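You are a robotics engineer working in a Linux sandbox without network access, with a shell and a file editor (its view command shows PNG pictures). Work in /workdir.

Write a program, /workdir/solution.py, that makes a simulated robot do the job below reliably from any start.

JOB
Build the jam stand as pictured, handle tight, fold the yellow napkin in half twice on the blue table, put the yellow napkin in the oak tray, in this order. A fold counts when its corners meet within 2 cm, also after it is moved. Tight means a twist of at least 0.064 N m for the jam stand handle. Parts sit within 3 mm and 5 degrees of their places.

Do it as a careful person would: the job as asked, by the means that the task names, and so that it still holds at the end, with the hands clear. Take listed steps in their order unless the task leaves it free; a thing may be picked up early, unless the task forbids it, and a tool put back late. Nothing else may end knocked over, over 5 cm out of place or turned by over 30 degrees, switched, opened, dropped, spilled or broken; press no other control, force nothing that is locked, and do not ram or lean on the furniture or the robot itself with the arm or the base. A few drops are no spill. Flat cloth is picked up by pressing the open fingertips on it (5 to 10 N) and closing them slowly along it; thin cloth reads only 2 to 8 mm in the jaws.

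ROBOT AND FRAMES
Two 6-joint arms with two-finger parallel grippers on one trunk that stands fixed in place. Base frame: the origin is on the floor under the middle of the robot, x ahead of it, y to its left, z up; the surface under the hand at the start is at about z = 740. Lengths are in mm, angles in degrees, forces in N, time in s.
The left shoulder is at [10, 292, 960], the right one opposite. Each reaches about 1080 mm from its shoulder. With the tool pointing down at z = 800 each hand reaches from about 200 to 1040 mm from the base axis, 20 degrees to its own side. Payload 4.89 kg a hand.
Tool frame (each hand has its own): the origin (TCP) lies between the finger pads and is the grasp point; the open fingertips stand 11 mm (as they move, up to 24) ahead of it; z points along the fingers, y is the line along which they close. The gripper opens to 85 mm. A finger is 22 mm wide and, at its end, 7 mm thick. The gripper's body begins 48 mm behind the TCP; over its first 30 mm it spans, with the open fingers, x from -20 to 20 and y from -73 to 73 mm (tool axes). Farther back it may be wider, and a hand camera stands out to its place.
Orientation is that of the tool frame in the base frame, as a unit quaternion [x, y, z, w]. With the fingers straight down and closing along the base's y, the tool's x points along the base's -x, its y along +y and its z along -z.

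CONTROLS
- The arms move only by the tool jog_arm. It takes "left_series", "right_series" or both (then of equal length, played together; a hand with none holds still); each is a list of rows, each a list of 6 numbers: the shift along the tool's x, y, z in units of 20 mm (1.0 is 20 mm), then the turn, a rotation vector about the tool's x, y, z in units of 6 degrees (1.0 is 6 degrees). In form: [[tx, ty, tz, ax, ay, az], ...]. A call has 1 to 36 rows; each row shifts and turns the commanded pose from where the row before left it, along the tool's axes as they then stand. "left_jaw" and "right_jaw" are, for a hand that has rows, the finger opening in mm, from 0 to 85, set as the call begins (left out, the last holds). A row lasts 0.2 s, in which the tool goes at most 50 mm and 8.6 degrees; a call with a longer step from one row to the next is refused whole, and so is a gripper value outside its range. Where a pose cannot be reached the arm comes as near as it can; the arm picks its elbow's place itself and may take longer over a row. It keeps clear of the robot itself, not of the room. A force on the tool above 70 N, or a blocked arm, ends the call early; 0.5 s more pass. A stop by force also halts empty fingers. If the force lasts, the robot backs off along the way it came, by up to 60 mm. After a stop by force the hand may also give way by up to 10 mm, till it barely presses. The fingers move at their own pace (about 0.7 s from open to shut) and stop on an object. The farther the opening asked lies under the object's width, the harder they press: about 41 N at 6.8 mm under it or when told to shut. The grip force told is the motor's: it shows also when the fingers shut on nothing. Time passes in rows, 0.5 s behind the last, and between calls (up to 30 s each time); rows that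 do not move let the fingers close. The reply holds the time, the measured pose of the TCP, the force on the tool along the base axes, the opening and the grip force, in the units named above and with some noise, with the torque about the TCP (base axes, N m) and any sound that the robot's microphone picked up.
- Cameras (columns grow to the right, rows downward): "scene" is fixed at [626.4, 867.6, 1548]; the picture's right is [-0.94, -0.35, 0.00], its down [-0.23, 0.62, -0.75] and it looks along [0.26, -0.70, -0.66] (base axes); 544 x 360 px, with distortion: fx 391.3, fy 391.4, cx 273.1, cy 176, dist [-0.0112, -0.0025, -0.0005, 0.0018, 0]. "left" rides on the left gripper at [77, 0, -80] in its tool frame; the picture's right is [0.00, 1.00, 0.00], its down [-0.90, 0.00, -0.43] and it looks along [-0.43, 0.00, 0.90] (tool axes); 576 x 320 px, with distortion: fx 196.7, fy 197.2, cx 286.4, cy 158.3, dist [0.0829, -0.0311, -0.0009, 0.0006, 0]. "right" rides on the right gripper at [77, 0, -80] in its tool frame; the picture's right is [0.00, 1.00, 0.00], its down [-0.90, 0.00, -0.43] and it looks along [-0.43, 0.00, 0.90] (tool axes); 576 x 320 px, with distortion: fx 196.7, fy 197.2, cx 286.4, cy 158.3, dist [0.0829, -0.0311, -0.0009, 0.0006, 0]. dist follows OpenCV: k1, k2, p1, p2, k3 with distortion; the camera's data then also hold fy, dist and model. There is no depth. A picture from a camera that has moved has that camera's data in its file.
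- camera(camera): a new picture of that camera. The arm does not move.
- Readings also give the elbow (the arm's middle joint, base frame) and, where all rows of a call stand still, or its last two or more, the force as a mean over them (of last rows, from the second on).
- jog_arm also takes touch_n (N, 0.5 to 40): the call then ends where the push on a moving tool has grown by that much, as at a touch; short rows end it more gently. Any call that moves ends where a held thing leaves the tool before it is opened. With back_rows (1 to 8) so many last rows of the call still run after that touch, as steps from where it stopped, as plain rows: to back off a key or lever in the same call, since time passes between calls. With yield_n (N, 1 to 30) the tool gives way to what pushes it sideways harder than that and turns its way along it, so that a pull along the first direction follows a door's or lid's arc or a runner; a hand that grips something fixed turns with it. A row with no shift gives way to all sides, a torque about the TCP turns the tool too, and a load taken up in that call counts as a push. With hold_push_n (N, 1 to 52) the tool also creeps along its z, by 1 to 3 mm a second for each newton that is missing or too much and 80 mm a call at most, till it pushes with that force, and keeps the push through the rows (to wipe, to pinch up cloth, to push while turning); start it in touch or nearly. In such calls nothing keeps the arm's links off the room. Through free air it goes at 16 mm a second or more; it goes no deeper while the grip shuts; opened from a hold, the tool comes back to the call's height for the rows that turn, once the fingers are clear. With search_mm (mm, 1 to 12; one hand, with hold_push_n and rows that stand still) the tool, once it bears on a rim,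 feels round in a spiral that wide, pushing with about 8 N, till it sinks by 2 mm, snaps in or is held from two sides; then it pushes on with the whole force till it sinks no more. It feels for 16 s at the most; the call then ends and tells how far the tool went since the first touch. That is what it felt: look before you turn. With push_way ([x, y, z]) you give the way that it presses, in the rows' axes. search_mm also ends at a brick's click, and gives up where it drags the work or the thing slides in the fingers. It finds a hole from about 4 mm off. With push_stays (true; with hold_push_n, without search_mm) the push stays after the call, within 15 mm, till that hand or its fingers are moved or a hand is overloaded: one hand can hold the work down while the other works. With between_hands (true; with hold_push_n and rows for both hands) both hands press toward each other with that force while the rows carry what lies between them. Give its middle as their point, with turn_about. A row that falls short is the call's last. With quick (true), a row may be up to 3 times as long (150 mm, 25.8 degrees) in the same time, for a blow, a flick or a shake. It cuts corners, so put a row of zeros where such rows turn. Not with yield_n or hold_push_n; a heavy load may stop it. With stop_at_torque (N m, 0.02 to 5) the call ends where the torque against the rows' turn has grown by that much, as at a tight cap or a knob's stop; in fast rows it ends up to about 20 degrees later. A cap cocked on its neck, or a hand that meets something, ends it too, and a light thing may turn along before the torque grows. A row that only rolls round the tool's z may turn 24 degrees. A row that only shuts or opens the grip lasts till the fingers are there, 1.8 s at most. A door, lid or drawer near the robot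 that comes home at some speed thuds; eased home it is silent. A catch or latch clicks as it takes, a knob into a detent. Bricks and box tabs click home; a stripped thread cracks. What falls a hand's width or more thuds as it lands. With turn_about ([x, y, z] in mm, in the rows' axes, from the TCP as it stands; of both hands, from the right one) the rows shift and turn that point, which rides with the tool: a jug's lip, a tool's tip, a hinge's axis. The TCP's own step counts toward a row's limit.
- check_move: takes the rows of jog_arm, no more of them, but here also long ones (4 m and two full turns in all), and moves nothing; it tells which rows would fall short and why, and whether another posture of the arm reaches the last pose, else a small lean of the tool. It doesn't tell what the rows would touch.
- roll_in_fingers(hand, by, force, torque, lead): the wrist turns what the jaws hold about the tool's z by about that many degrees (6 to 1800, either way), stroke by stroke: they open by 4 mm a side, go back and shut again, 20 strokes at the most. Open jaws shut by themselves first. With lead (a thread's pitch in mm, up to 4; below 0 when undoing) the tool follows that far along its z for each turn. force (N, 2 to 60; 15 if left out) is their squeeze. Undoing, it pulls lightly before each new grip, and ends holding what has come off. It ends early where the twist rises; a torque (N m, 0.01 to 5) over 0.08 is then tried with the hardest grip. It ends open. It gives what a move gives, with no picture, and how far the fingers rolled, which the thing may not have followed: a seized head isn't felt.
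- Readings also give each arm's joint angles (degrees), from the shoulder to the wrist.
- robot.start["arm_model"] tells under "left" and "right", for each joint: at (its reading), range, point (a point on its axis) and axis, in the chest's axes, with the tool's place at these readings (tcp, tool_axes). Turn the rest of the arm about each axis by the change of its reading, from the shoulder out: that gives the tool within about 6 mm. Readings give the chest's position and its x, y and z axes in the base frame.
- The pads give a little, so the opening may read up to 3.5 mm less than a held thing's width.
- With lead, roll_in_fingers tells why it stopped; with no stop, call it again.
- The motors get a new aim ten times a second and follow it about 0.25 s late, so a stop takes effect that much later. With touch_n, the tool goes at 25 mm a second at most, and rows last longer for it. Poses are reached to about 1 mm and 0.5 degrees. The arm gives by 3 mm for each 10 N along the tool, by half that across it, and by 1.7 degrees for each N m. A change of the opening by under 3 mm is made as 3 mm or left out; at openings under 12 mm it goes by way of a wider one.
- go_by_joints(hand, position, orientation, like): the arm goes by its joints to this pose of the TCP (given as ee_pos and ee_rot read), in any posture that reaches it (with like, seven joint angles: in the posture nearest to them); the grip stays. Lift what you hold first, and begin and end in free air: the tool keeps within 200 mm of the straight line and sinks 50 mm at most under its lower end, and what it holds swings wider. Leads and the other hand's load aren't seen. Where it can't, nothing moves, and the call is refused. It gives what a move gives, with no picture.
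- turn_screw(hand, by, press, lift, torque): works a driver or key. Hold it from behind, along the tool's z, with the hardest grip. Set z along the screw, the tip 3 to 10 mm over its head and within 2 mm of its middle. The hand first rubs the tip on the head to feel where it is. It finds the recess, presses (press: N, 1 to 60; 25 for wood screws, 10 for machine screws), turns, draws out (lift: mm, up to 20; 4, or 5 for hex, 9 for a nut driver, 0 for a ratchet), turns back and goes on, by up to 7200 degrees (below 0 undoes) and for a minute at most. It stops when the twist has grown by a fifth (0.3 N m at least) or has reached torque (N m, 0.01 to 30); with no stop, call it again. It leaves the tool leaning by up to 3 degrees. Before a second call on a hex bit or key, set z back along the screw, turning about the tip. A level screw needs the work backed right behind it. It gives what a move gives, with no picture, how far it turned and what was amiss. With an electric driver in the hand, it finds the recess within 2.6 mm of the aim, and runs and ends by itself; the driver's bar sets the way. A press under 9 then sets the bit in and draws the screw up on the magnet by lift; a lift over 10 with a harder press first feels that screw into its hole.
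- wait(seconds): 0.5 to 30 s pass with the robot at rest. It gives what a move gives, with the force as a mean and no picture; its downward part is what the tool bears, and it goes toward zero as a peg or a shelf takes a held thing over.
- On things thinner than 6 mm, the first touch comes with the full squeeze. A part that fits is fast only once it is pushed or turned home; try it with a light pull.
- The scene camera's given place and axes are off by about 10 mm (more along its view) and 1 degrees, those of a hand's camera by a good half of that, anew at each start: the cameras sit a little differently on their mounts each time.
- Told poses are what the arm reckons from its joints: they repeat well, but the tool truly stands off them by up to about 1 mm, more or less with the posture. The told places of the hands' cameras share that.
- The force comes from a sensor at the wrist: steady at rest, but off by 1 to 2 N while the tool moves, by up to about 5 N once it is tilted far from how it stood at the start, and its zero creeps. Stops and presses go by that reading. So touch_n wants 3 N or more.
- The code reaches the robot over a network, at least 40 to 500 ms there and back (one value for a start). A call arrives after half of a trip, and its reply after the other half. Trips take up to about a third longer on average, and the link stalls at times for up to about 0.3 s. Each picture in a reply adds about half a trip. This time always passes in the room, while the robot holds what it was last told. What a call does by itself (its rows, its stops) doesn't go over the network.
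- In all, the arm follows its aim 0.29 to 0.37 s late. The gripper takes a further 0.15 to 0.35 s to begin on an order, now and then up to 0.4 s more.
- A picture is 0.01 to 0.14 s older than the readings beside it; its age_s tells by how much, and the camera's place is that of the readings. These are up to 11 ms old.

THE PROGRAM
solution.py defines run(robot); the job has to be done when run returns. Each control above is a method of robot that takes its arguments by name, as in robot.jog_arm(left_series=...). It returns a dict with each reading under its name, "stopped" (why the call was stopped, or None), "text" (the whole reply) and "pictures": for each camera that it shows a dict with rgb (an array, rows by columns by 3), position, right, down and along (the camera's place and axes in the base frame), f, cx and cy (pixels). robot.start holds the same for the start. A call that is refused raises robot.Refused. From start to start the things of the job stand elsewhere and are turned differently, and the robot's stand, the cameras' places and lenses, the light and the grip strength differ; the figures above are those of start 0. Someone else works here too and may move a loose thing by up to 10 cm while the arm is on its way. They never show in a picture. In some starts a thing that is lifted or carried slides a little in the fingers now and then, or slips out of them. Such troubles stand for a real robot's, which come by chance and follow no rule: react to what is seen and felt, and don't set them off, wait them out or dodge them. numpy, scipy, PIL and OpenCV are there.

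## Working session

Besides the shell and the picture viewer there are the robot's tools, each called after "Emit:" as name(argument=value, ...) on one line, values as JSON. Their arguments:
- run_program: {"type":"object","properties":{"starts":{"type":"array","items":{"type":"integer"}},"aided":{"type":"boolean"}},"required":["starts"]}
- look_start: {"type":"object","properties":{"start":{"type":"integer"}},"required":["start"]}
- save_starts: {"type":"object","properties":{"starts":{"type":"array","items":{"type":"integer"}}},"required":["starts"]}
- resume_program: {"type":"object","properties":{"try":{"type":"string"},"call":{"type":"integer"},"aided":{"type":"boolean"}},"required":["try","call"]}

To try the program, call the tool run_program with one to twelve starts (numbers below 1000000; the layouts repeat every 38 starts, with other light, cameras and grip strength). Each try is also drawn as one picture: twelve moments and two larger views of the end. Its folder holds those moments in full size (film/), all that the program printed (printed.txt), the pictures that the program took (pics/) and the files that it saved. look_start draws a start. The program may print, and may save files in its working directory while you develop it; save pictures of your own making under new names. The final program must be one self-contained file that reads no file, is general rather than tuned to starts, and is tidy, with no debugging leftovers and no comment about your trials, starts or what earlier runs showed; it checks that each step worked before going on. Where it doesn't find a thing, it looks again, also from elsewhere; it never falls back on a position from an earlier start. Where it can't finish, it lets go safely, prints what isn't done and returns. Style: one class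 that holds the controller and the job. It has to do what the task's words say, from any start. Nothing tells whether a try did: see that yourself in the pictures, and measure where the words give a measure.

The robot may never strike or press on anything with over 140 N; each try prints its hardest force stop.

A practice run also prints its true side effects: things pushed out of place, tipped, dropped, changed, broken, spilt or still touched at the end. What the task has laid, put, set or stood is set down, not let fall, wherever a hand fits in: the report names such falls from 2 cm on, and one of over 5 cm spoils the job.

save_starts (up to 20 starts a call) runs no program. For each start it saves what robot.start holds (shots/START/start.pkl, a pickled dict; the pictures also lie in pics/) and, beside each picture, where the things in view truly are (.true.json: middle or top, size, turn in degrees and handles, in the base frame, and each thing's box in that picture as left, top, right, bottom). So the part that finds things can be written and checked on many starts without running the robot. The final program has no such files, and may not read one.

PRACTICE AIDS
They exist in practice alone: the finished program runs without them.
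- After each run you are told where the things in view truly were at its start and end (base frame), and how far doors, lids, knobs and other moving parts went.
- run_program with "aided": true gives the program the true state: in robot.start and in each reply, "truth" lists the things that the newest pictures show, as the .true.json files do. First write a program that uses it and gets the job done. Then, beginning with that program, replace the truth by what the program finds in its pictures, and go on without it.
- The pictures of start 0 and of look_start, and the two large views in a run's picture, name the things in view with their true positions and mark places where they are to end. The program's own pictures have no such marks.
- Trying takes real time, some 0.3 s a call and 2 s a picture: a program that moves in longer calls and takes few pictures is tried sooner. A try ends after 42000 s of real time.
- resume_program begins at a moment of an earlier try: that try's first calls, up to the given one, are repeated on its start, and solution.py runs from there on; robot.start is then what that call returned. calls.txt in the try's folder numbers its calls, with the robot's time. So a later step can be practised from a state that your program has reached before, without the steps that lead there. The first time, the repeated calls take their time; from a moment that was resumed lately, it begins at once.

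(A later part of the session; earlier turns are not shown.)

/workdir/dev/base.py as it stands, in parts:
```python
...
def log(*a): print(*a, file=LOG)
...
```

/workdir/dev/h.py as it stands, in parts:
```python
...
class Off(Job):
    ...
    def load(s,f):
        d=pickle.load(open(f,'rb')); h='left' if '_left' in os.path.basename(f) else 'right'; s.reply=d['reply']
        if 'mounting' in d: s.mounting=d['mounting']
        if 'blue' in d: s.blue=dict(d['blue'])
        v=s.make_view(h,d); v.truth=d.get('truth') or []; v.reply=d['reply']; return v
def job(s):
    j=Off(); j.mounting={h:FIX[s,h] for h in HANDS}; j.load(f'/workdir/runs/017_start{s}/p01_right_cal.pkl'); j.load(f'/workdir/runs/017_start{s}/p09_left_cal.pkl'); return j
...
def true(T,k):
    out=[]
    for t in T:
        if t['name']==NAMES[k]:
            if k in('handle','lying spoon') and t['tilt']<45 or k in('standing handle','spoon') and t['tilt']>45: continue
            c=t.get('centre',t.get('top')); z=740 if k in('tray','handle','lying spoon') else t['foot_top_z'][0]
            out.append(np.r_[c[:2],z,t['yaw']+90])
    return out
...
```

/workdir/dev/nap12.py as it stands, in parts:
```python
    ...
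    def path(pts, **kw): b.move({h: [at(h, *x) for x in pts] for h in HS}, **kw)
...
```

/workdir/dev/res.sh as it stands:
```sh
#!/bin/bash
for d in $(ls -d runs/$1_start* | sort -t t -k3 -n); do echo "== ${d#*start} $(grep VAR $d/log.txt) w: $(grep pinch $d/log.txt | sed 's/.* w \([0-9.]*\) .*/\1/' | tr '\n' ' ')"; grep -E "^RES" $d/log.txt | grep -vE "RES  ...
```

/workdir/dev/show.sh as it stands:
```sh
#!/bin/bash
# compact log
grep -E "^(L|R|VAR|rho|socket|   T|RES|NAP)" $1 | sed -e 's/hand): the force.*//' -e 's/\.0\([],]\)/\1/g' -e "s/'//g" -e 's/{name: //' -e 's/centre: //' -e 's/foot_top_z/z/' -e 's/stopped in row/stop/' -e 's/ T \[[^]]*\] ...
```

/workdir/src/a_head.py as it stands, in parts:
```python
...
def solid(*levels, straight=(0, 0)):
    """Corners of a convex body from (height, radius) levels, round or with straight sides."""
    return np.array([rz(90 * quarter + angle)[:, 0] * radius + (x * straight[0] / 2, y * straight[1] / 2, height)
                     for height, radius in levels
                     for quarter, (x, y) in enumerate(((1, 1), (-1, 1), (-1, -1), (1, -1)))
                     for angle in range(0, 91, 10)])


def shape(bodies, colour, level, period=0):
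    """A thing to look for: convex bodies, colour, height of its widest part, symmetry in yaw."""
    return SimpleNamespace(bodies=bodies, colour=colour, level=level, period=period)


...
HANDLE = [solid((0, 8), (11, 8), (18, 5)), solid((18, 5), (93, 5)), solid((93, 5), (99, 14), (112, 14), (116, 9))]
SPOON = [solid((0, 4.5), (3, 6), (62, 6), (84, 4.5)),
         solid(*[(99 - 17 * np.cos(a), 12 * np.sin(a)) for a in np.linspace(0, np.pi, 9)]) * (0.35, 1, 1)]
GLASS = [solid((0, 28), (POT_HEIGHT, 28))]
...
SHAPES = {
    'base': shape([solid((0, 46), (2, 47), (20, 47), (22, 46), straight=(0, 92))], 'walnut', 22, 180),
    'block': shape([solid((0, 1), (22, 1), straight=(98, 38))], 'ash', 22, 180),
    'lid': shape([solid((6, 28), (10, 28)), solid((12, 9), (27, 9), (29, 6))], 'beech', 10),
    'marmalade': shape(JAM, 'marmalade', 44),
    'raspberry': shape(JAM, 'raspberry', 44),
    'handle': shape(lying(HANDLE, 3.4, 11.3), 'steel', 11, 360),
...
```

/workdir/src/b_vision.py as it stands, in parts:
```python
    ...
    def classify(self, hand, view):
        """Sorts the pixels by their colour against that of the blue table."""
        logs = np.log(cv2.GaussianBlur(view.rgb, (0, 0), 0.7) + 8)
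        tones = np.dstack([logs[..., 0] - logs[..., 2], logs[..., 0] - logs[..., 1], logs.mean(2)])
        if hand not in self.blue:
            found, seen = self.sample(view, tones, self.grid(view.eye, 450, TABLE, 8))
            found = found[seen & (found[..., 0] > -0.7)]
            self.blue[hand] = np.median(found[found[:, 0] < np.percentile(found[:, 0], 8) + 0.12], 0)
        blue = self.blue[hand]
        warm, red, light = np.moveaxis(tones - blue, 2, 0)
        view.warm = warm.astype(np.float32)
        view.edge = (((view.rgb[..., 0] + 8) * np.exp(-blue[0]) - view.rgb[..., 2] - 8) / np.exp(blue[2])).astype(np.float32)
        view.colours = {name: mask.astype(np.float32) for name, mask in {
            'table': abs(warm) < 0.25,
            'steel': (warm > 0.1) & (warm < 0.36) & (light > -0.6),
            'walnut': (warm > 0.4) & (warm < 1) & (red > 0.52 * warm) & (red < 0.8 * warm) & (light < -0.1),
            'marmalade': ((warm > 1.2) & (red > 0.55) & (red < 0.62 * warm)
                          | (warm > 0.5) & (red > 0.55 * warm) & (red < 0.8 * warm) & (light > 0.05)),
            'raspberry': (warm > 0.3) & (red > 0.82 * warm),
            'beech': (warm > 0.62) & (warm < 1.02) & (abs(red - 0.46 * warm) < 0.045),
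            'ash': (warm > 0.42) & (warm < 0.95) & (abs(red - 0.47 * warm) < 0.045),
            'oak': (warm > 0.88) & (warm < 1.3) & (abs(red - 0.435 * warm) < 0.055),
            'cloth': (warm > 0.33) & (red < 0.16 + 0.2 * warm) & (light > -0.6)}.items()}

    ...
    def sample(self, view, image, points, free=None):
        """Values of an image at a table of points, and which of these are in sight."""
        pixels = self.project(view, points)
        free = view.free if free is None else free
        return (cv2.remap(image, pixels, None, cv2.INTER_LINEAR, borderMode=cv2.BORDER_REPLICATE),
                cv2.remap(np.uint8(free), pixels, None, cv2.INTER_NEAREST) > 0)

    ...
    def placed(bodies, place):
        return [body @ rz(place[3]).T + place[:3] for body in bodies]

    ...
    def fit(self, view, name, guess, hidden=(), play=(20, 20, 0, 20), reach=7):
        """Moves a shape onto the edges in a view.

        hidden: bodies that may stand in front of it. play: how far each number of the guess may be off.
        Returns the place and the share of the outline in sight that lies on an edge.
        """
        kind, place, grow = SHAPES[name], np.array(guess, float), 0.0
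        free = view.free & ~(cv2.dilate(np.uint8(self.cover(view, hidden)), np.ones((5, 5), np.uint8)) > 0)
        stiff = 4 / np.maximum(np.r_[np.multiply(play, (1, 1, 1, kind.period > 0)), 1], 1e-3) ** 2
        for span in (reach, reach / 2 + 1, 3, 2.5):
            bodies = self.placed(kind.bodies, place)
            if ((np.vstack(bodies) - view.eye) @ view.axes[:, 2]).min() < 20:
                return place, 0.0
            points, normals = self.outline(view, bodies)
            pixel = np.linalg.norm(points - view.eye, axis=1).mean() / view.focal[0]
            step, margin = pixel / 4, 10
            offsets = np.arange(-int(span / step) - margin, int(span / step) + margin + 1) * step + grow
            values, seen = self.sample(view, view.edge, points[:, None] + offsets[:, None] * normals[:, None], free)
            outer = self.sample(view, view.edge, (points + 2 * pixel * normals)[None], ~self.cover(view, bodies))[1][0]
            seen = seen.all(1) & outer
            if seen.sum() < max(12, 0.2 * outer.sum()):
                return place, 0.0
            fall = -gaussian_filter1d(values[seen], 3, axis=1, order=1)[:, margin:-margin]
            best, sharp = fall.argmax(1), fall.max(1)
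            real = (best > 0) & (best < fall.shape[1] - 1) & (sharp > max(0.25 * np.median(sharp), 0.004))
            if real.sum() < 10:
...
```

View /workdir/view/a.png

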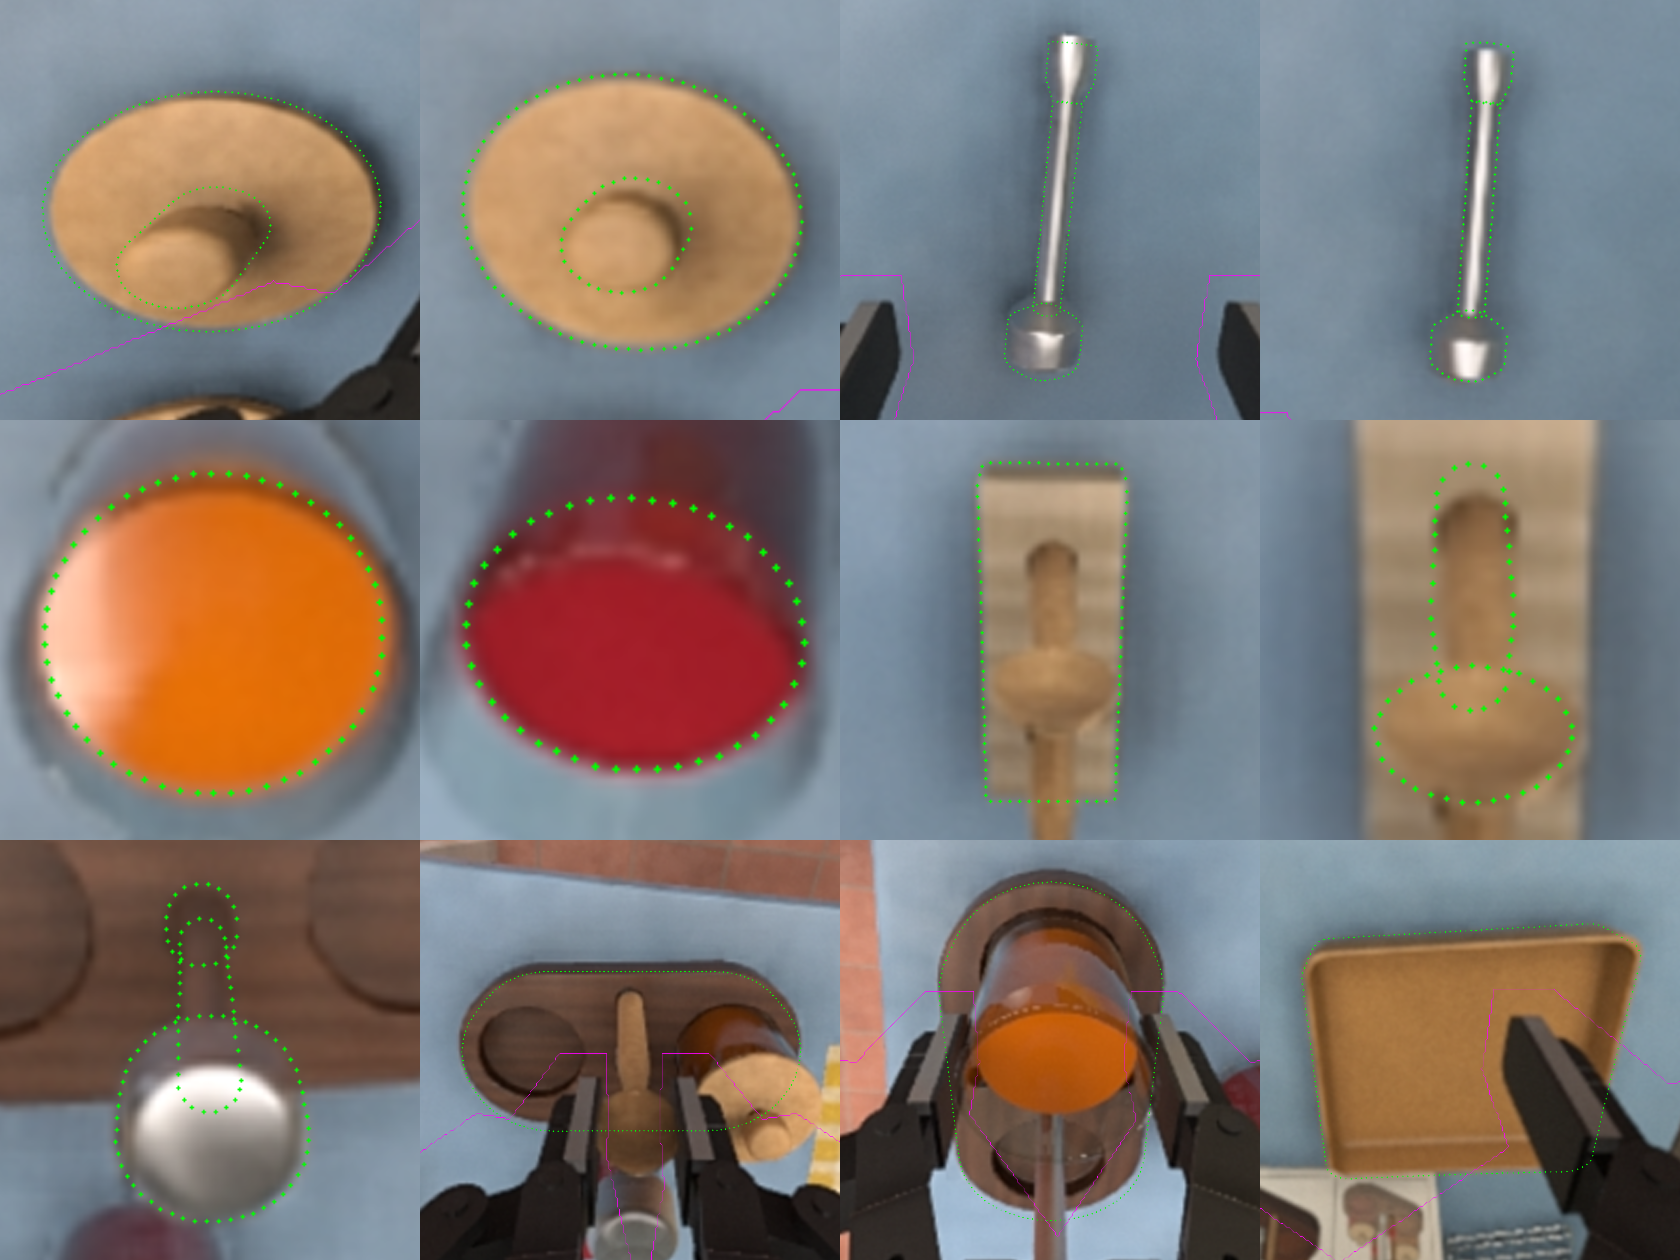

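```bash
cd /workdir && cat > /tmp/t3.py <<'E'
import sys; sys.path.insert(0,'/workdir/dev')
from h import *
J={s:job(s) for s in (0,1,2,3,4,5,6,8,11,14)}
def feats(v,j,h):
    b=j.blue[h]; R=(v.rgb[...,0]+8)*np.exp(-b[0]); B=v.rgb[...,2]+8; L=np.exp(b[2]+.22)
    return dict(edge=v.edge, warm=np.log(R/B).astype('f'), half=((R-B)/np.sqrt((R+B)/2*L)).astype('f'), sat=np.tanh(np.log(R/B)/.6).astype('f'))
rng=np.random.default_rng(0)
sets={'far':[(s,f) for s in J for t in ('p07','p08','p04','p15') for f in glob.glob(f'runs/017_start{s}/{t}_*.pkl')],
      'near':[(s,f) for s in (0,11,14,2) for f in sorted(glob.glob(f'runs/009_start{s}/p*_right_*.pkl')) if not any(x in f for x in ('p05','p06','p07','p08','p09','p11','p12'))]}
for nm,fs in sets.items():
    V=[(J[s],J[s].load(f),f) for s,f in fs]
    for k in sys.argv[1:]:
        R={}
        for j,v,f in V:
            Fs=feats(v,j,'left' if '_left' in f else 'right'); keep=v.edge
            hid=[]
            if k=='base':
                for n,b in (('marmalade',GLASS),('raspberry',GLASS),('lid',SHAPES['lid'].bodies),('standing handle',HANDLE),('spoon',SPOON)):
                    for t in true(v.truth,n): hid+=j.placed(b,t)
            if k=='block':
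                for t in true(v.truth,'spoon'): hid+=j.placed(SPOON,t)
            for t in true(v.truth,k):
                P=np.vstack(j.placed(SHAPES[k].bodies,t))[::7]
                if j.sample(v,v.edge,P[None])[1].mean()<(.45 if k=='base' else .8): continue
                g=t+np.r_[rng.uniform(-2,2,2),0,rng.uniform(-2,2)]
                for n,F in Fs.items():
                    v.edge=F; q,good=j.fit(v,k,g,hid); d=q-t; R.setdefault(n,[]).append(np.r_[d[0],d[1],d[3]*(SHAPES[k].period>0),good])
            v.edge=keep
        for n,E in R.items():
            E=np.array(E); r=np.hypot(E[:,0],E[:,1]); print('%-4s %-9s %-4s n%3d'%(nm,k,n,len(E)),'med',np.median(E,0),'r50/90/max',np.percentile(r,[50,90,100]),'yaw90 %.1f'%np.percentile(abs(E[:,2]-np.median(E[:,2])),90),'good10 %.2f'%np.percentile(E[:,3],10))
E
python3 /tmp/t3.py base block lid marmalade raspberry handle tray
```

```text
far  base      edge n 28 med [-0.13 -0.5  -0.14  1.  ] r50/90/max [0.93 3.71 6.33] yaw90 1.2 good10 0.92
far  base      warm n 28 med [-0.11 -0.48 -0.    1.  ] r50/90/max [0.91 2.11 3.85] yaw90 1.2 good10 0.97
far  base      half n 28 med [-0.16 -0.49 -0.07  1.  ] r50/90/max [0.95 2.67 5.15] yaw90 1.2 good10 0.96
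far  base      sat  n 28 med [ 0.05 -0.46 -0.02  1.  ] r50/90/max [0.92 2.07 3.53] yaw90 1.2 good10 0.98
far  block     edge n  7 med [ 0.71 -0.32 -0.58  0.93] r50/90/max [1.14 3.21 5.28] yaw90 2.5 good10 0.40
far  block     warm n  7 med [ 0.09 -0.49 -0.4   1.  ] r50/90/max [1.25 1.57 1.64] yaw90 0.8 good10 0.99
far  block     half n  7 med [ 0.21 -0.42 -0.35  1.  ] r50/90/max [1.14 1.75 1.96] yaw90 0.7 good10 0.96
far  block     sat  n  7 med [ 0.11 -0.47 -0.39  1.  ] r50/90/max [0.99 1.39 1.47] yaw90 0.8 good10 0.99
far  lid       edge n 34 med [-0.62 -0.11  0.    1.  ] r50/90/max [1.08 1.92 4.47] yaw90 0.0 good10 0.96
far  lid       warm n 34 med [-1.28  0.11  0.    1.  ] r50/90/max [1.53 2.69 7.46] yaw90 0.0 good10 0.95
far  lid       half n 34 med [-0.98  0.04  0.    1.  ] r50/90/max [1.22 2.32 6.44] yaw90 0.0 good10 0.94
far  lid       sat  n 34 med [-1.12  0.14  0.    1.  ] r50/90/max [1.34 2.49 7.68] yaw90 0.0 good10 0.93
far  marmalade edge n 22 med [0.51 0.14 0.   0.8 ] r50/90/max [1.09 2.38 7.18] yaw90 0.0 good10 0.66
far  marmalade warm n 22 med [-0.3  -0.21  0.    0.85] r50/90/max [0.87 1.97 2.61] yaw90 0.0 good10 0.69
far  marmalade half n 22 med [0.43 0.06 0.   0.88] r50/90/max [0.86 1.96 4.87] yaw90 0.0 good10 0.76
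far  marmalade sat  n 22 med [ 0.13 -0.06  0.    0.84] r50/90/max [0.78 1.73 2.19] yaw90 0.0 good10 0.68
far  raspberry edge n 20 med [ 0.44 -0.39  0.    0.88] r50/90/max [0.98 1.97 2.36] yaw90 0.0 good10 0.73
far  raspberry warm n 20 med [-0.12 -0.13  0.    0.95] r50/90/max [0.94 1.37 1.57] yaw90 0.0 good10 0.73
far  raspberry half n 20 med [ 0.04 -0.2   0.    0.94] r50/90/max [0.95 1.58 1.9 ] yaw90 0.0 good10 0.76
far  raspberry sat  n 20 med [-0.   -0.22  0.    0.95] r50/90/max [0.85 1.44 1.56] yaw90 0.0 good10 0.84
far  handle    edge n 18 med [ 0.61  0.74 -5.2   0.73] r50/90/max [1.76 3.3  3.5 ] yaw90 1.1 good10 0.62
far  handle    warm n 18 med [ 0.14  0.15 -5.52  0.84] r50/90/max [1.21 2.85 3.24] yaw90 1.3 good10 0.76
far  handle    half n 18 med [ 0.7   0.38 -5.59  0.8 ] r50/90/max [1.56 3.24 5.41] yaw90 1.4 good10 0.72
far  handle    sat  n 18 med [ 0.45  0.12 -5.59  0.84] r50/90/max [1.29 3.12 4.17] yaw90 1.2 good10 0.74
near base      edge n 85 med [-0.52 -0.2   0.21  0.8 ] r50/90/max [ 2.21  6.84 11.76] yaw90 2.2 good10 0.50
near base      warm n 85 med [-0.55 -0.12  0.28  0.9 ] r50/90/max [1.55 3.81 5.57] yaw90 1.2 good10 0.66
near base      half n 85 med [-0.39 -0.2   0.19  0.84] r50/90/max [ 1.93  5.56 10.47] yaw90 1.7 good10 0.58
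near base      sat  n 85 med [-0.42 -0.1   0.33  0.94] r50/90/max [1.33 2.81 4.13] yaw90 0.9 good10 0.72
near block     edge n 31 med [-0.15  0.42  0.06  0.99] r50/90/max [1.07 1.57 3.67] yaw90 0.5 good10 0.89
near block     warm n 31 med [ 0.12  0.37 -0.03  1.  ] r50/90/max [1.06 1.58 2.06] yaw90 0.4 good10 0.92
near block     half n 31 med [-0.04  0.38  0.03  1.  ] r50/90/max [1.09 1.47 3.01] yaw90 0.4 good10 0.95
near block     sat  n 31 med [0.   0.34 0.04 1.  ] r50/90/max [1.07 1.56 2.4 ] yaw90 0.5 good10 0.93
near lid       edge n 75 med [-0.63 -0.02  0.    0.96] r50/90/max [0.95 2.1  5.25] yaw90 0.0 good10 0.82
near lid       warm n 75 med [-1.56  0.15  0.    0.94] r50/90/max [1.84 3.49 8.88] yaw90 0.0 good10 0.61
near lid       half n 75 med [-1.19  0.23  0.    0.95] r50/90/max [1.44 2.79 7.16] yaw90 0.0 good10 0.74
near lid       sat  n 75 med [-1.3   0.2   0.    0.95] r50/90/max [1.65 3.15 7.89] yaw90 0.0 good10 0.57
near marmalade edge n 52 med [-0.28  0.08  0.    0.94] r50/90/max [0.95 4.86 9.44] yaw90 0.0 good10 0.24
near marmalade warm n 52 med [-0.24  0.09  0.    0.45] r50/90/max [ 1.44  4.73 10.92] yaw90 0.0 good10 0.24
near marmalade half n 52 med [-0.35  0.19  0.    0.65] r50/90/max [1.03 3.66 6.33] yaw90 0.0 good10 0.19
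near marmalade sat  n 52 med [-0.21  0.36  0.    0.45] r50/90/max [ 1.75  5.89 11.14] yaw90 0.0 good10 0.17
near raspberry edge n 52 med [-0.72  0.04  0.    1.  ] r50/90/max [0.96 1.35 4.08] yaw90 0.0 good10 0.72
near raspberry warm n 52 med [-0.86  0.17  0.    0.93] r50/90/max [1.06 1.81 6.34] yaw90 0.0 good10 0.72
near raspberry half n 52 med [-0.77  0.21  0.    1.  ] r50/90/max [1.   1.69 5.13] yaw90 0.0 good10 0.78
near raspberry sat  n 52 med [-0.63  0.2   0.    0.95] r50/90/max [0.97 1.47 4.08] yaw90 0.0 good10 0.67
near handle    edge n 23 med [ 0.33  0.02 -4.25  0.68] r50/90/max [ 1.87  3.97 15.47] yaw90 12.5 good10 0.47
near handle    warm n 23 med [ 0.43 -0.46 -1.57  0.78] r50/90/max [1.74 3.17 8.29] yaw90 10.0 good10 0.48
near handle    half n 23 med [ 0.56 -0.1  -3.08  0.73] r50/90/max [1.89 3.26 9.41] yaw90 11.4 good10 0.46
near handle    sat  n 23 med [ 0.46 -0.29 -4.39  0.79] r50/90/max [ 1.7   3.94 10.19] yaw90 12.7 good10 0.47
```

```bash
cd /workdir && python3 - <<'E'
import re
f='src/b_vision.py'; s=open(f).read()
s=s.replace("""        view.warm = warm.astype(np.float32)
        view.edge = (((view.rgb[..., 0] + 8) * np.exp(-blue[0]) - view.rgb[..., 2] - 8) / np.exp(blue[2])).astype(np.float32)
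""","""        r, b = (view.rgb[..., 0] + 8) * np.float32(np.exp(-blue[0])), view.rgb[..., 2] + 8
        view.tint, view.glow = np.tanh(np.log(r / b) / 0.6), (r - b) / np.float32(np.exp(blue[2]))
""")
s=s.replace("""        stiff = 4 /""","""        image = view.glow if kind.top_only else view.tint
        stiff = 4 /""").replace("self.sample(view, view.edge,","self.sample(view, image,")
open(f,'w').write(s)
f='src/a_head.py'; s=open(f).read()
s=s.replace('''def shape(bodies, colour, level, period=0):
    """A thing to look for: convex bodies, colour, height of its widest part, symmetry in yaw."""
    return SimpleNamespace(bodies=bodies, colour=colour, level=level, period=period)''','''def shape(bodies, colour, level, period=0, top_only=False):
    """A thing to look for: its convex bodies, its colour, the height of its widest part,
    its symmetry in yaw, and whether the bodies stand for its bright top face alone."""
    return SimpleNamespace(bodies=bodies, colour=colour, level=level, period=period, top_only=top_only)''')
s=s.replace("'beech', 10),","'beech', 10, top_only=True),").replace("'marmalade', 44),","'marmalade', 44, top_only=True),").replace("'raspberry', 44),","'raspberry', 44, top_only=True),")
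open(f,'w').write(s)
E
cat > /tmp/t4.py <<'E'
import sys; sys.path.insert(0,'/workdir/dev')
from h import *
J={s:job(s) for s in (0,2,11,14)}
def hid(j,v):
    out=[]
    for n,b in (('marmalade',GLASS),('raspberry',GLASS),('lid',SHAPES['lid'].bodies),('standing handle',HANDLE),('spoon',SPOON)):
        for t in true(v.truth,n): out+=j.placed(b,t)
    return out
V=[(s,f[-22:],J[s].load(f)) for s in (0,11,14) for f in sorted(glob.glob(f'runs/009_start{s}/p*_right_*.pkl')) if any(x in f for x in ('over','p06','top','built','p15','p16','p25','p26','p28','p29','p31','p32','end'))]
for name,b in dict(a=solid((0,46),(2,47),(20,47),(22,46),straight=(0,92)), b=solid((2,46),(4,47),(20,47),(22,46),straight=(0,92)), c=solid((0,47),(22,47),straight=(0,92)),d=solid((0,44),(3,47),(19,47),(22,44),straight=(0,92))).items():
    SHAPES['base'].bodies=[b]; E=[]
    for s,f,v in V:
        T=true(v.truth,'base')
        if not T: continue
        q,g=J[s].fit(v,'base',T[0],hid(J[s],v)); E.append(np.r_[(q-T[0])[[0,1,3]],g])
        if name=='a': print(s,f,E[-1])
    E=np.array(E); print(name,np.median(E,0),np.percentile(np.hypot(E[:,0],E[:,1]),[50,80,100]),E[:,3].mean())
for name,b in dict(a=[solid((6,28),(10,28))],b=[solid((7,28),(10,28))],c=[solid((6,28),(9,28))],d=[solid((9,28),(11,28))],e=[solid((8,27.5))],f=[solid((10,27.5))]).items():
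    SHAPES['lid'].bodies=b+[solid((12,9),(27,9),(29,6))]; E=[]
    for s in J:
      for f in sorted(glob.glob(f'runs/009_start{s}/p*_right_*.pkl')):
        if not any(x in f for x in ('over','p03','p04','p05','top','built','p14','p15','p24','p25','p27','p30')): continue
        v=J[s].load(f)
        for t in true(v.truth,'lid'):
            if t[2]>745: continue
            q,g=J[s].fit(v,'lid',t)
            if g>.5: d=(v.eye-t[:3]); d/=d[2]; E.append(np.r_[(q-t)[:2],d[:2],g])
    E=np.array(E); A=np.vstack([np.c_[E[:,2],np.ones(len(E)),0*E[:,0]],np.c_[E[:,3],0*E[:,0],np.ones(len(E))]]); y=np.r_[E[:,0],E[:,1]]; x=np.linalg.lstsq(A,y)[0]; print('lid',name,len(E),'dz,dx,dy',x,'rms',np.std(y-A@x),E[:,4].mean())
E
python3 /tmp/t4.py
```

```text
0 rt0/p02_right_over.pkl [ 1.16  0.03 -0.12  1.  ]
0 t0/p06_right_above.pkl [ 1.27  0.03 -0.02  0.8 ]
0 art0/p10_right_top.pkl [ 1.08 -0.31 -0.5   1.  ]
0 t0/p13_right_built.pkl [ 0.71  0.17 -0.11  1.  ]
0 15_right_pot_above.pkl [-0.39 -1.25 -0.27  0.81]
0 /p16_right_pot_set.pkl [ 1.25 -0.82  1.58  0.78]
0 25_right_lid_above.pkl [ 0.81 -2.44  0.14  0.94]
0 /p26_right_lid_set.pkl [ 0.96 -1.29  0.56  0.99]
0 _right_spoon_above.pkl [0.89 0.17 0.   1.  ]
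0 29_right_spoon_set.pkl [ 1.21  0.26 -0.23  1.  ]
0 _right_spoon_above.pkl [ 2.16  0.64 -0.24  1.  ]
0 32_right_spoon_set.pkl [1.64 0.58 0.16 0.92]
0 art0/p33_right_end.pkl [1.1  0.38 0.09 0.96]
11 t11/p02_right_over.pkl [ 0.49  0.27 -0.57  0.98]
11 11/p06_right_above.pkl [ 0.07  0.59 -0.78  0.77]
11 rt11/p10_right_top.pkl [ 0.13  0.15 -0.7   1.  ]
11 11/p13_right_built.pkl [0.64 0.66 0.25 0.95]
11 15_right_pot_above.pkl [-1.46 -0.01 -1.73  0.78]
11 /p16_right_pot_set.pkl [-2.35 -0.26 -1.85  0.88]
11 25_right_lid_above.pkl [-0.3  -0.89 -0.03  0.96]
11 /p26_right_lid_set.pkl [-0.47 -0.48 -0.09  0.98]
11 _right_spoon_above.pkl [-0.24  0.78 -0.3   1.  ]
11 29_right_spoon_set.pkl [-0.16  1.   -0.32  1.  ]
11 _right_spoon_above.pkl [ 0.48  0.28 -0.73  0.88]
11 32_right_spoon_set.pkl [0.81 0.16 0.49 0.97]
11 rt11/p33_right_end.pkl [ 0.78 -0.06  0.73  0.96]
14 t14/p02_right_over.pkl [-0.41  0.21 -0.2   1.  ]
14 14/p06_right_above.pkl [-7.23  3.35 -0.03  0.  ]
14 rt14/p10_right_top.pkl [ 0.28  0.23 -0.51  1.  ]
14 14/p13_right_built.pkl [0.09 0.33 0.06 1.  ]
14 15_right_pot_above.pkl [-0.41 -0.38  0.55  0.98]
14 /p16_right_pot_set.pkl [-1.07  0.49 -0.37  0.9 ]
14 25_right_lid_above.pkl [ 1.   -0.49  1.67  0.77]
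14 /p26_right_lid_set.pkl [ 2.41 -0.28  3.89  0.72]
14 _right_spoon_above.pkl [-0.6   0.31  0.2   1.  ]
14 29_right_spoon_set.pkl [-0.6   0.19  0.21  1.  ]
14 _right_spoon_above.pkl [-0.33  0.48 -0.18  0.96]
14 32_right_spoon_set.pkl [ 0.    0.1  -0.03  0.91]
14 rt14/p33_right_end.pkl [-0.65  0.6  -0.12  0.95]
a [ 0.28  0.17 -0.09  0.96] [0.92 1.48 7.97] 0.9102104943523296
b [ 0.05  0.27 -0.09  0.98] [0.85 1.37 7.21] 0.9291560475483743
c [ 0.36  0.2  -0.11  0.93] [1.07 1.72 9.05] 0.8919416409247649
d [ 0.32  0.14 -0.12  0.96] [0.95 1.32 5.5 ] 0.9253459349580624
lid a 59 dz,dx,dy [ 0.59 -0.2  -0.01] rms 0.7670587643351012 0.964398708404201
lid b 59 dz,dx,dy [ 1.09 -0.19 -0.01] rms 0.7601302521193514 0.9643315536297195
lid c 59 dz,dx,dy [ 0.15 -0.19 -0.02] rms 0.7796831738048725 0.9730987797333512
lid d 59 dz,dx,dy [ 2.7  -0.19 -0.05] rms 0.768345024881597 0.9290511585636005
lid e 59 dz,dx,dy [ 0.75 -0.18 -0.05] rms 0.780148985759245 0.9675688381260497
lid f 59 dz,dx,dy [ 2.65 -0.18 -0.04] rms 0.7603795055491553 0.9562475457317036
```

```bash
cd /workdir && sed -i "s/solid((0, 46), (2, 47), (20, 47), (22, 46), straight=(0, 92))/solid((2, 45), (4, 47), (19, 47), (22, 45), straight=(0, 92))/; s/solid((6, 28), (10, 28)), solid((12, 9)/solid((6, 28), (9, 28)), solid((12, 9)/" src/a_head.py && for s in 0 1 2 3 4 5 6 7 8 9 11 14; do echo "$s R: $(grep '^R ' runs/018_start$s/log.txt | sed 's/.* w \([0-9.]* [0-9.]*\) .*/\1 |/' | head -8 | tr '\n' ' ')  L: $(grep '^L ' runs/018_start$s/log.txt | sed 's/.* w \([0-9.]* [0-9.]*\) .*/\1 |/' | sed -n 4,6p | tr '\n' ' ')"; done; bash dev/show.sh runs/018_start4/log.txt 130 | grep -v NAP | head -60
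python3 - <<'E'
import sys,pickle,numpy as np; sys.path.insert(0,'dev'); from kin import *
from scipy.spatial.transform import Rotation as Rot
st=pickle.load(open('shots/0/start.pkl','rb')); print(st['arm_model']['right']); a=Arm(st,'left'); D=np.diag([-1.,1,-1])
for r in (850,870,890,900,910,920):
    print(r,[ (round(float(a.ik(np.array([60+r,420,z]),D,None,80)[0][2])),a.ik(np.array([60+r,420,z]),D,None,80)[1]) for z in (772,850,930,1000)])
E
```

```text
0 R: 85.2 0.0 | 29.7 0.0 | 29.7 0.3 | 2.1 4.2 | 2.1 3.6 | 2.1 4.4 | 2.7 7.5 | 21.6 0.1 |   L: 2.4 4.0 | 2.4 5.0 | 2.1 3.8 | 
1 R: 85.2 0.0 | 30.0 0.0 | 30.0 0.2 | 2.0 39.6 | 2.0 40.0 | 2.0 40.2 | 2.0 39.7 | 22.0 0.0 |   L: 2.0 7.4 | 2.0 8.4 | 2.0 9.0 | 
2 R: 85.2 0.1 | 29.6 0.1 | 30.0 0.9 | 2.4 6.8 | 2.4 7.3 | 2.4 7.1 | 2.4 7.0 | 22.4 0.0 |   L: 1.6 43.3 | 1.6 43.8 | 1.6 43.2 | 
3 R: 85.2 0.1 | 30.5 0.1 | 30.7 0.8 | 1.9 8.4 | 2.4 8.4 | 1.9 8.3 | 2.4 8.8 | 22.3 0.1 |   L: 1.9 8.1 | 1.9 8.0 | 1.9 8.3 | 
4 R: 85.2 0.0 | 29.9 0.0 | 30.4 0.4 | 2.4 7.5 | 2.4 7.0 | 2.4 7.2 | 2.4 7.3 | 22.4 0.0 |   L: 2.4 6.0 | 2.4 6.7 | 2.4 6.1 | 
5 R: 85.3 0.0 | 30.3 0.1 | 30.3 0.7 | 2.4 4.8 | 2.4 5.2 | 2.4 4.8 | 2.4 5.2 | 22.4 0.1 |   L: 2.0 13.8 | 2.0 14.1 | 2.0 13.7 | 
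6 R: 85.1 0.0 | 30.0 0.0 | 30.5 0.4 | 2.5 4.6 | 2.5 4.4 | 2.5 4.8 | 2.5 5.3 | 22.4 0.0 |   L: 2.5 5.6 | 2.5 5.8 | 2.5 5.8 | 
7 R: 85.0 0.2 | 30.4 0.0 | 30.8 1.2 | 2.0 11.2 | 2.0 11.4 | 2.0 10.8 | 2.0 10.9 | 21.8 0.0 |   L: 2.3 5.5 | 2.3 5.3 | 2.3 5.5 | 
8 R: 85.2 0.2 | 30.4 0.0 | 30.8 0.5 | 2.0 9.8 | 2.0 9.9 | 2.0 9.3 | 2.0 9.5 | 22.4 0.1 |   L: 2.0 7.8 | 2.0 7.5 | 2.0 7.5 | 
9 R: 85.1 0.0 | 30.0 0.0 | 30.0 0.6 | 1.9 39.6 | 1.9 40.1 | 1.9 40.5 | 1.9 39.3 | 22.0 0.0 |   L: 1.9 40.3 | 1.9 40.0 | 1.9 39.3 | 
11 R: 85.3 0.1 | 30.4 0.0 | 30.7 0.3 | 2.3 4.2 | 2.3 3.5 | 2.3 3.8 | 2.3 3.8 | 22.3 0.1 |   L: 2.0 10.4 | 2.0 10.4 | 2.0 10.4 | 
14 R: 85.0 0.1 | 30.4 0.0 | 30.4 0.4 | 2.0 7.7 | 2.0 8.0 | 2.0 7.5 | 2.3 8.5 | 22.2 0.2 |   L: 2.0 44.0 | 2.0 43.5 | 2.0 43.7 | 
VAR (17, {slope: 0.5, back: 0}, {})
L  err [0.  0.3 0.3] 0.4 t 3.3 [780, 245.3, 950.3] F [0.1, -0.8, -0.4] w 85.2 0.2  
R  err [0.  0.1 0.4] 0.3 t 3.3 [780, -194.9, 950.4] F [0.4, -0.2, -0.1] w 85.2 0.0  
L  err [-0.5 -0.1  0.5] 0.3 t 6.0 [815.3, 183, 768.8] F [0, -1, 0.6] w 30.4 0.1  
R  err [-0.1  0.2  1. ] 0.3 t 6.0 [854.6, -134.4, 769.3] F [-0.1, 0.2, 0.6] w 29.9 0.0  
L press err [ 0.  -0.2 -6.1] 0.2 t 7.6 [815.4, 182.9, 764.5] F [-1.43, 0.03, 5.62] w 30.4 1.0  
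R press err [ 0.5  0.4 -6.3] 0.3 t 7.6 [855, -134.3, 764.6] F [-0.95, -0.17, 5.63] w 30.4 0.4  
L pinch err [ 0.1 -0.3  0.5] 0.1 t 14.1 [815.8, 182.8, 765.2] F [-0.29, 1.29, 8.06] w 2.4 6.0  
R pinch err [0.1 0.  0.8] 0.3 t 14.1 [855.5, -134.2, 765.1] F [0.59, 0.22, 8.16] w 2.4 7.5  
L  err [-0.5  0.6 -1.8] 0.2 t 19.4 [574.5, 185.6, 952.3] F [-0.48, -0.43, -0.66] w 2.4 6.7  
R  err [-1.3 -0.6 -2.2] 0.1 t 19.4 [573.7, -135.6, 951.9] F [-0.48, -0.08, -0.45] w 2.4 7.0  
L  err [-0.1  0.6 -1.8] 0.2 t 24.4 [760.8, 185.6, 771.4] F [-0.2, -0.3, -0.7] w 2.4 6.1  
R  err [-1.4 -0.6 -1.9] 0.3 t 24.4 [759.5, -135.6, 771.3] F [-0.8, 1.1, -1.1] w 2.4 7.2  
L  err [-0.6  0.5 -1.9] 0.2 t 26.5 [760.3, 185.5, 771.3] F [-0.05, -0.61, -0.02] w 25.2 0.0  
L  err [-0.4  0.8 -1.7] 0.2 t 28.2 [760.5, 185.8, 861.5] F [-0.1, -1, -0.1] w 25.2 0.0  
L  err [-0.9  0.6 -1.7] 0.3 t 31.2 [559.1, 60.6, 828.3] F [-0.5, 0.4, -1.8] w 60.4 0.0  
RES fold1  359  C[ 587 -154  734] A[  1 359   6] B[-1  1  6] D[  0 358   5] top 762 0.50
L  err [-0.9  0.5 -2.1] 0.2 t 34.9 [593.4, -137, 761.3] F [0.1, 0.3, -2.5] w 63.2 0.0  
RES open   359  C[ 587 -154  734] A[  1 359   6] B[-1  1  6] D[  0 358   5] top 762 0.50
L pinch err [ 0.1  0.3 -1.9] 0.2 t 37.6 [578.1, -137.2, 750.5] F [-0.78, -0.08, -0.54] w 2.0 33.5  
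RES shut   359  C[ 585 -154  748] A[  3 359  -8] B[0 1 0] D[  2 358  -9] top 762 0.50
L  err [-0.5  0.2 -1.6] 0.2 t 45.9 [577.5, 188.7, 762.8] F [-0.77, 0.4, -2.12] w 2.0 33.7  
R  err [-1.5 -0.3 -1.2] 0.5 t 45.9 [739.5, 181.1, 773.8] F [-0.41, -0.95, 1.91] w 2.4 7.3  
RES laid2   24  C[585 209 761] A[  0  -5 -22] B[-1 -7 -1] D[ -1  -6 -23] top 763 0.26
L  err [-0.5  0.1 -1.5] 0.1 t 48.0 [577.5, 188.6, 762.9] F [-0.72, 0.26, -2.24] w 13.9 0.2  
L  err [-0.4  0.6 -1.6] 0.1 t 50.5 [527.6, 189.1, 822.8] F [-1.4, 0, -2.2] w 13.9 0.0  
RES half     4  C[583 205 740] A[ 2 -1 -2] B[ 0 -2 -2] D[ 2 -2 -3] top 763 0.26
R  err [-1.5 -0.3 -1.4] 0.3 t 52.9 [739.5, 181.1, 773.6] F [-0.44, -0.69, 1.18] w 22.4 0.0  
R  err [-1.4 -0.9 -1.5] 0.3 t 55.6 [699.6, 120.5, 873.5] F [-0.7, 0, 0.5] w 22.4 0.1  
R  err [-1.8 -0.2 -1.9] 0.4 t 58.9 [688.2, 69.8, 898.1] F [-0.1, 0.7, -0.4] w 85.2 0.0  
RES fold2    4  C[581 202 738] A[4 2 0] B[2 1 0] D[ 4  1 -1] top 753 0.26
L  err [ 0.4  0.1 -2.2] 0.1 t 61.4 [530.4, 187.1, 817.8] F [-0.8, 0.7, -1.7] w 50.0 0.0  
R  err [-1.1 -1.2 -2.1] 0.2 t 61.4 [638.9, -151.2, 947.9] F [-0.1, 0, -0.5] w 50.3 0.0  
L  err [ 0.3  0.5 -2.2] 0.1 t 63.4 [594.2, 187.4, 760.7] F [-2.4, -0.4, -4] w 62.4 1.3  
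RES open3    4  C[581 202 738] A[4 2 0] B[2 1 0] D[ 4  1 -1] top 753 0.26
L pinch err [ 0.9  0.6 -0.4] 0.4 t 66.1 [578.9, 187.6, 752] F [-1.09, -0.13, 1.25] w 2.7 33.5  
RES shut3    6  C[580 202 753] A[ 5  2 -3] B[ 3  1 -2] D[ 5  1 -4] top 753 0.26
L  err [ 0.1  1.2 -0.2] 0.3 t 75.7 [824.3, 482.4, 778.4] F [-0.28, -1.56, 3.79] w 3.2 33.8  
RES laid4    6  C[838 483 776] A[ 3  1 -5] B[ 0  0 -4] D[ 2  1 -4] top 776 0.24
L  err [ 0.2  1.  -1.8] 0.3 t 77.8 [824.4, 482.4, 778.4] F [-0.05, -0.52, -0.06] w 13.9 0.1  
L  err [ 0.3  0.1 -1.3] 0.4 t 82.2 [723.3, 411.1, 893.7] F [-0.3, 0.5, -0.6] w 13.9 0.0  
L  err [ 0.3  0.1 -1.5] 0.2 t 84.5 [723.3, 411.1, 893.5] F [-0.14, 0.29, -0.3] w 85.2 0.0  
RES tray     4  C[839 511 748] A[ 3  0 -1] B[ 1 -1  0] D[ 3  1 -2] top 760 0.25
RES in [84.5 94.3  2.2]
{'at': [-11.85, 3.38, 0.0, 95.73, 99.06, 90.11, -11.89], 'range': [[-170.0, 170.0], [-95.0, 112.0], [0.0, 0.0], [2.0, 164.0], [-66.0, 273.0], [-170.0, 170.0], [-175.0, 175.0]], 'point': [[60.0, -420.0, 0.0], [88.3, -284.9, 0.0], [88.3, -284.9, 0.0], [86.0, -418.3, 424.3], [464.8, -497.8, 362.2], [490.9, -373.5, 362.2], [588.6, -394.2, 262.1]], 'axis': [[0.0, 0.0, 1.0], [0.2054, 0.9787, 0.0], [0.0, 0.0, 0.0], [0.2054, 0.9787, 0.0], [-0.2054, -0.9787, 0.0], [-0.9787, 0.2054, 0.001], [-0.0014, -0.0018, -1.0]], 'slides': [False, False, False, False, False, False, False], 'tcp': [588.4, -394.5, 120.0], 'tool_axes': [[-1.0, -0.0007, 0.0014], [-0.0007, 1.0, -0.0018], [-0.0014, -0.0018, -1.0]]}
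850 [(50, True), (46, True), (39, True), (29, True)]
870 [(42, True), (39, True), (30, True), (15, True)]
890 [(34, True), (29, True), (17, True), (2, False)]
900 [(29, True), (23, True), (2, False), (2, False)]
910 [(22, True), (14, True), (2, False), (2, False)]
920 [(13, True), (2, False), (2, False), (2, False)]
```

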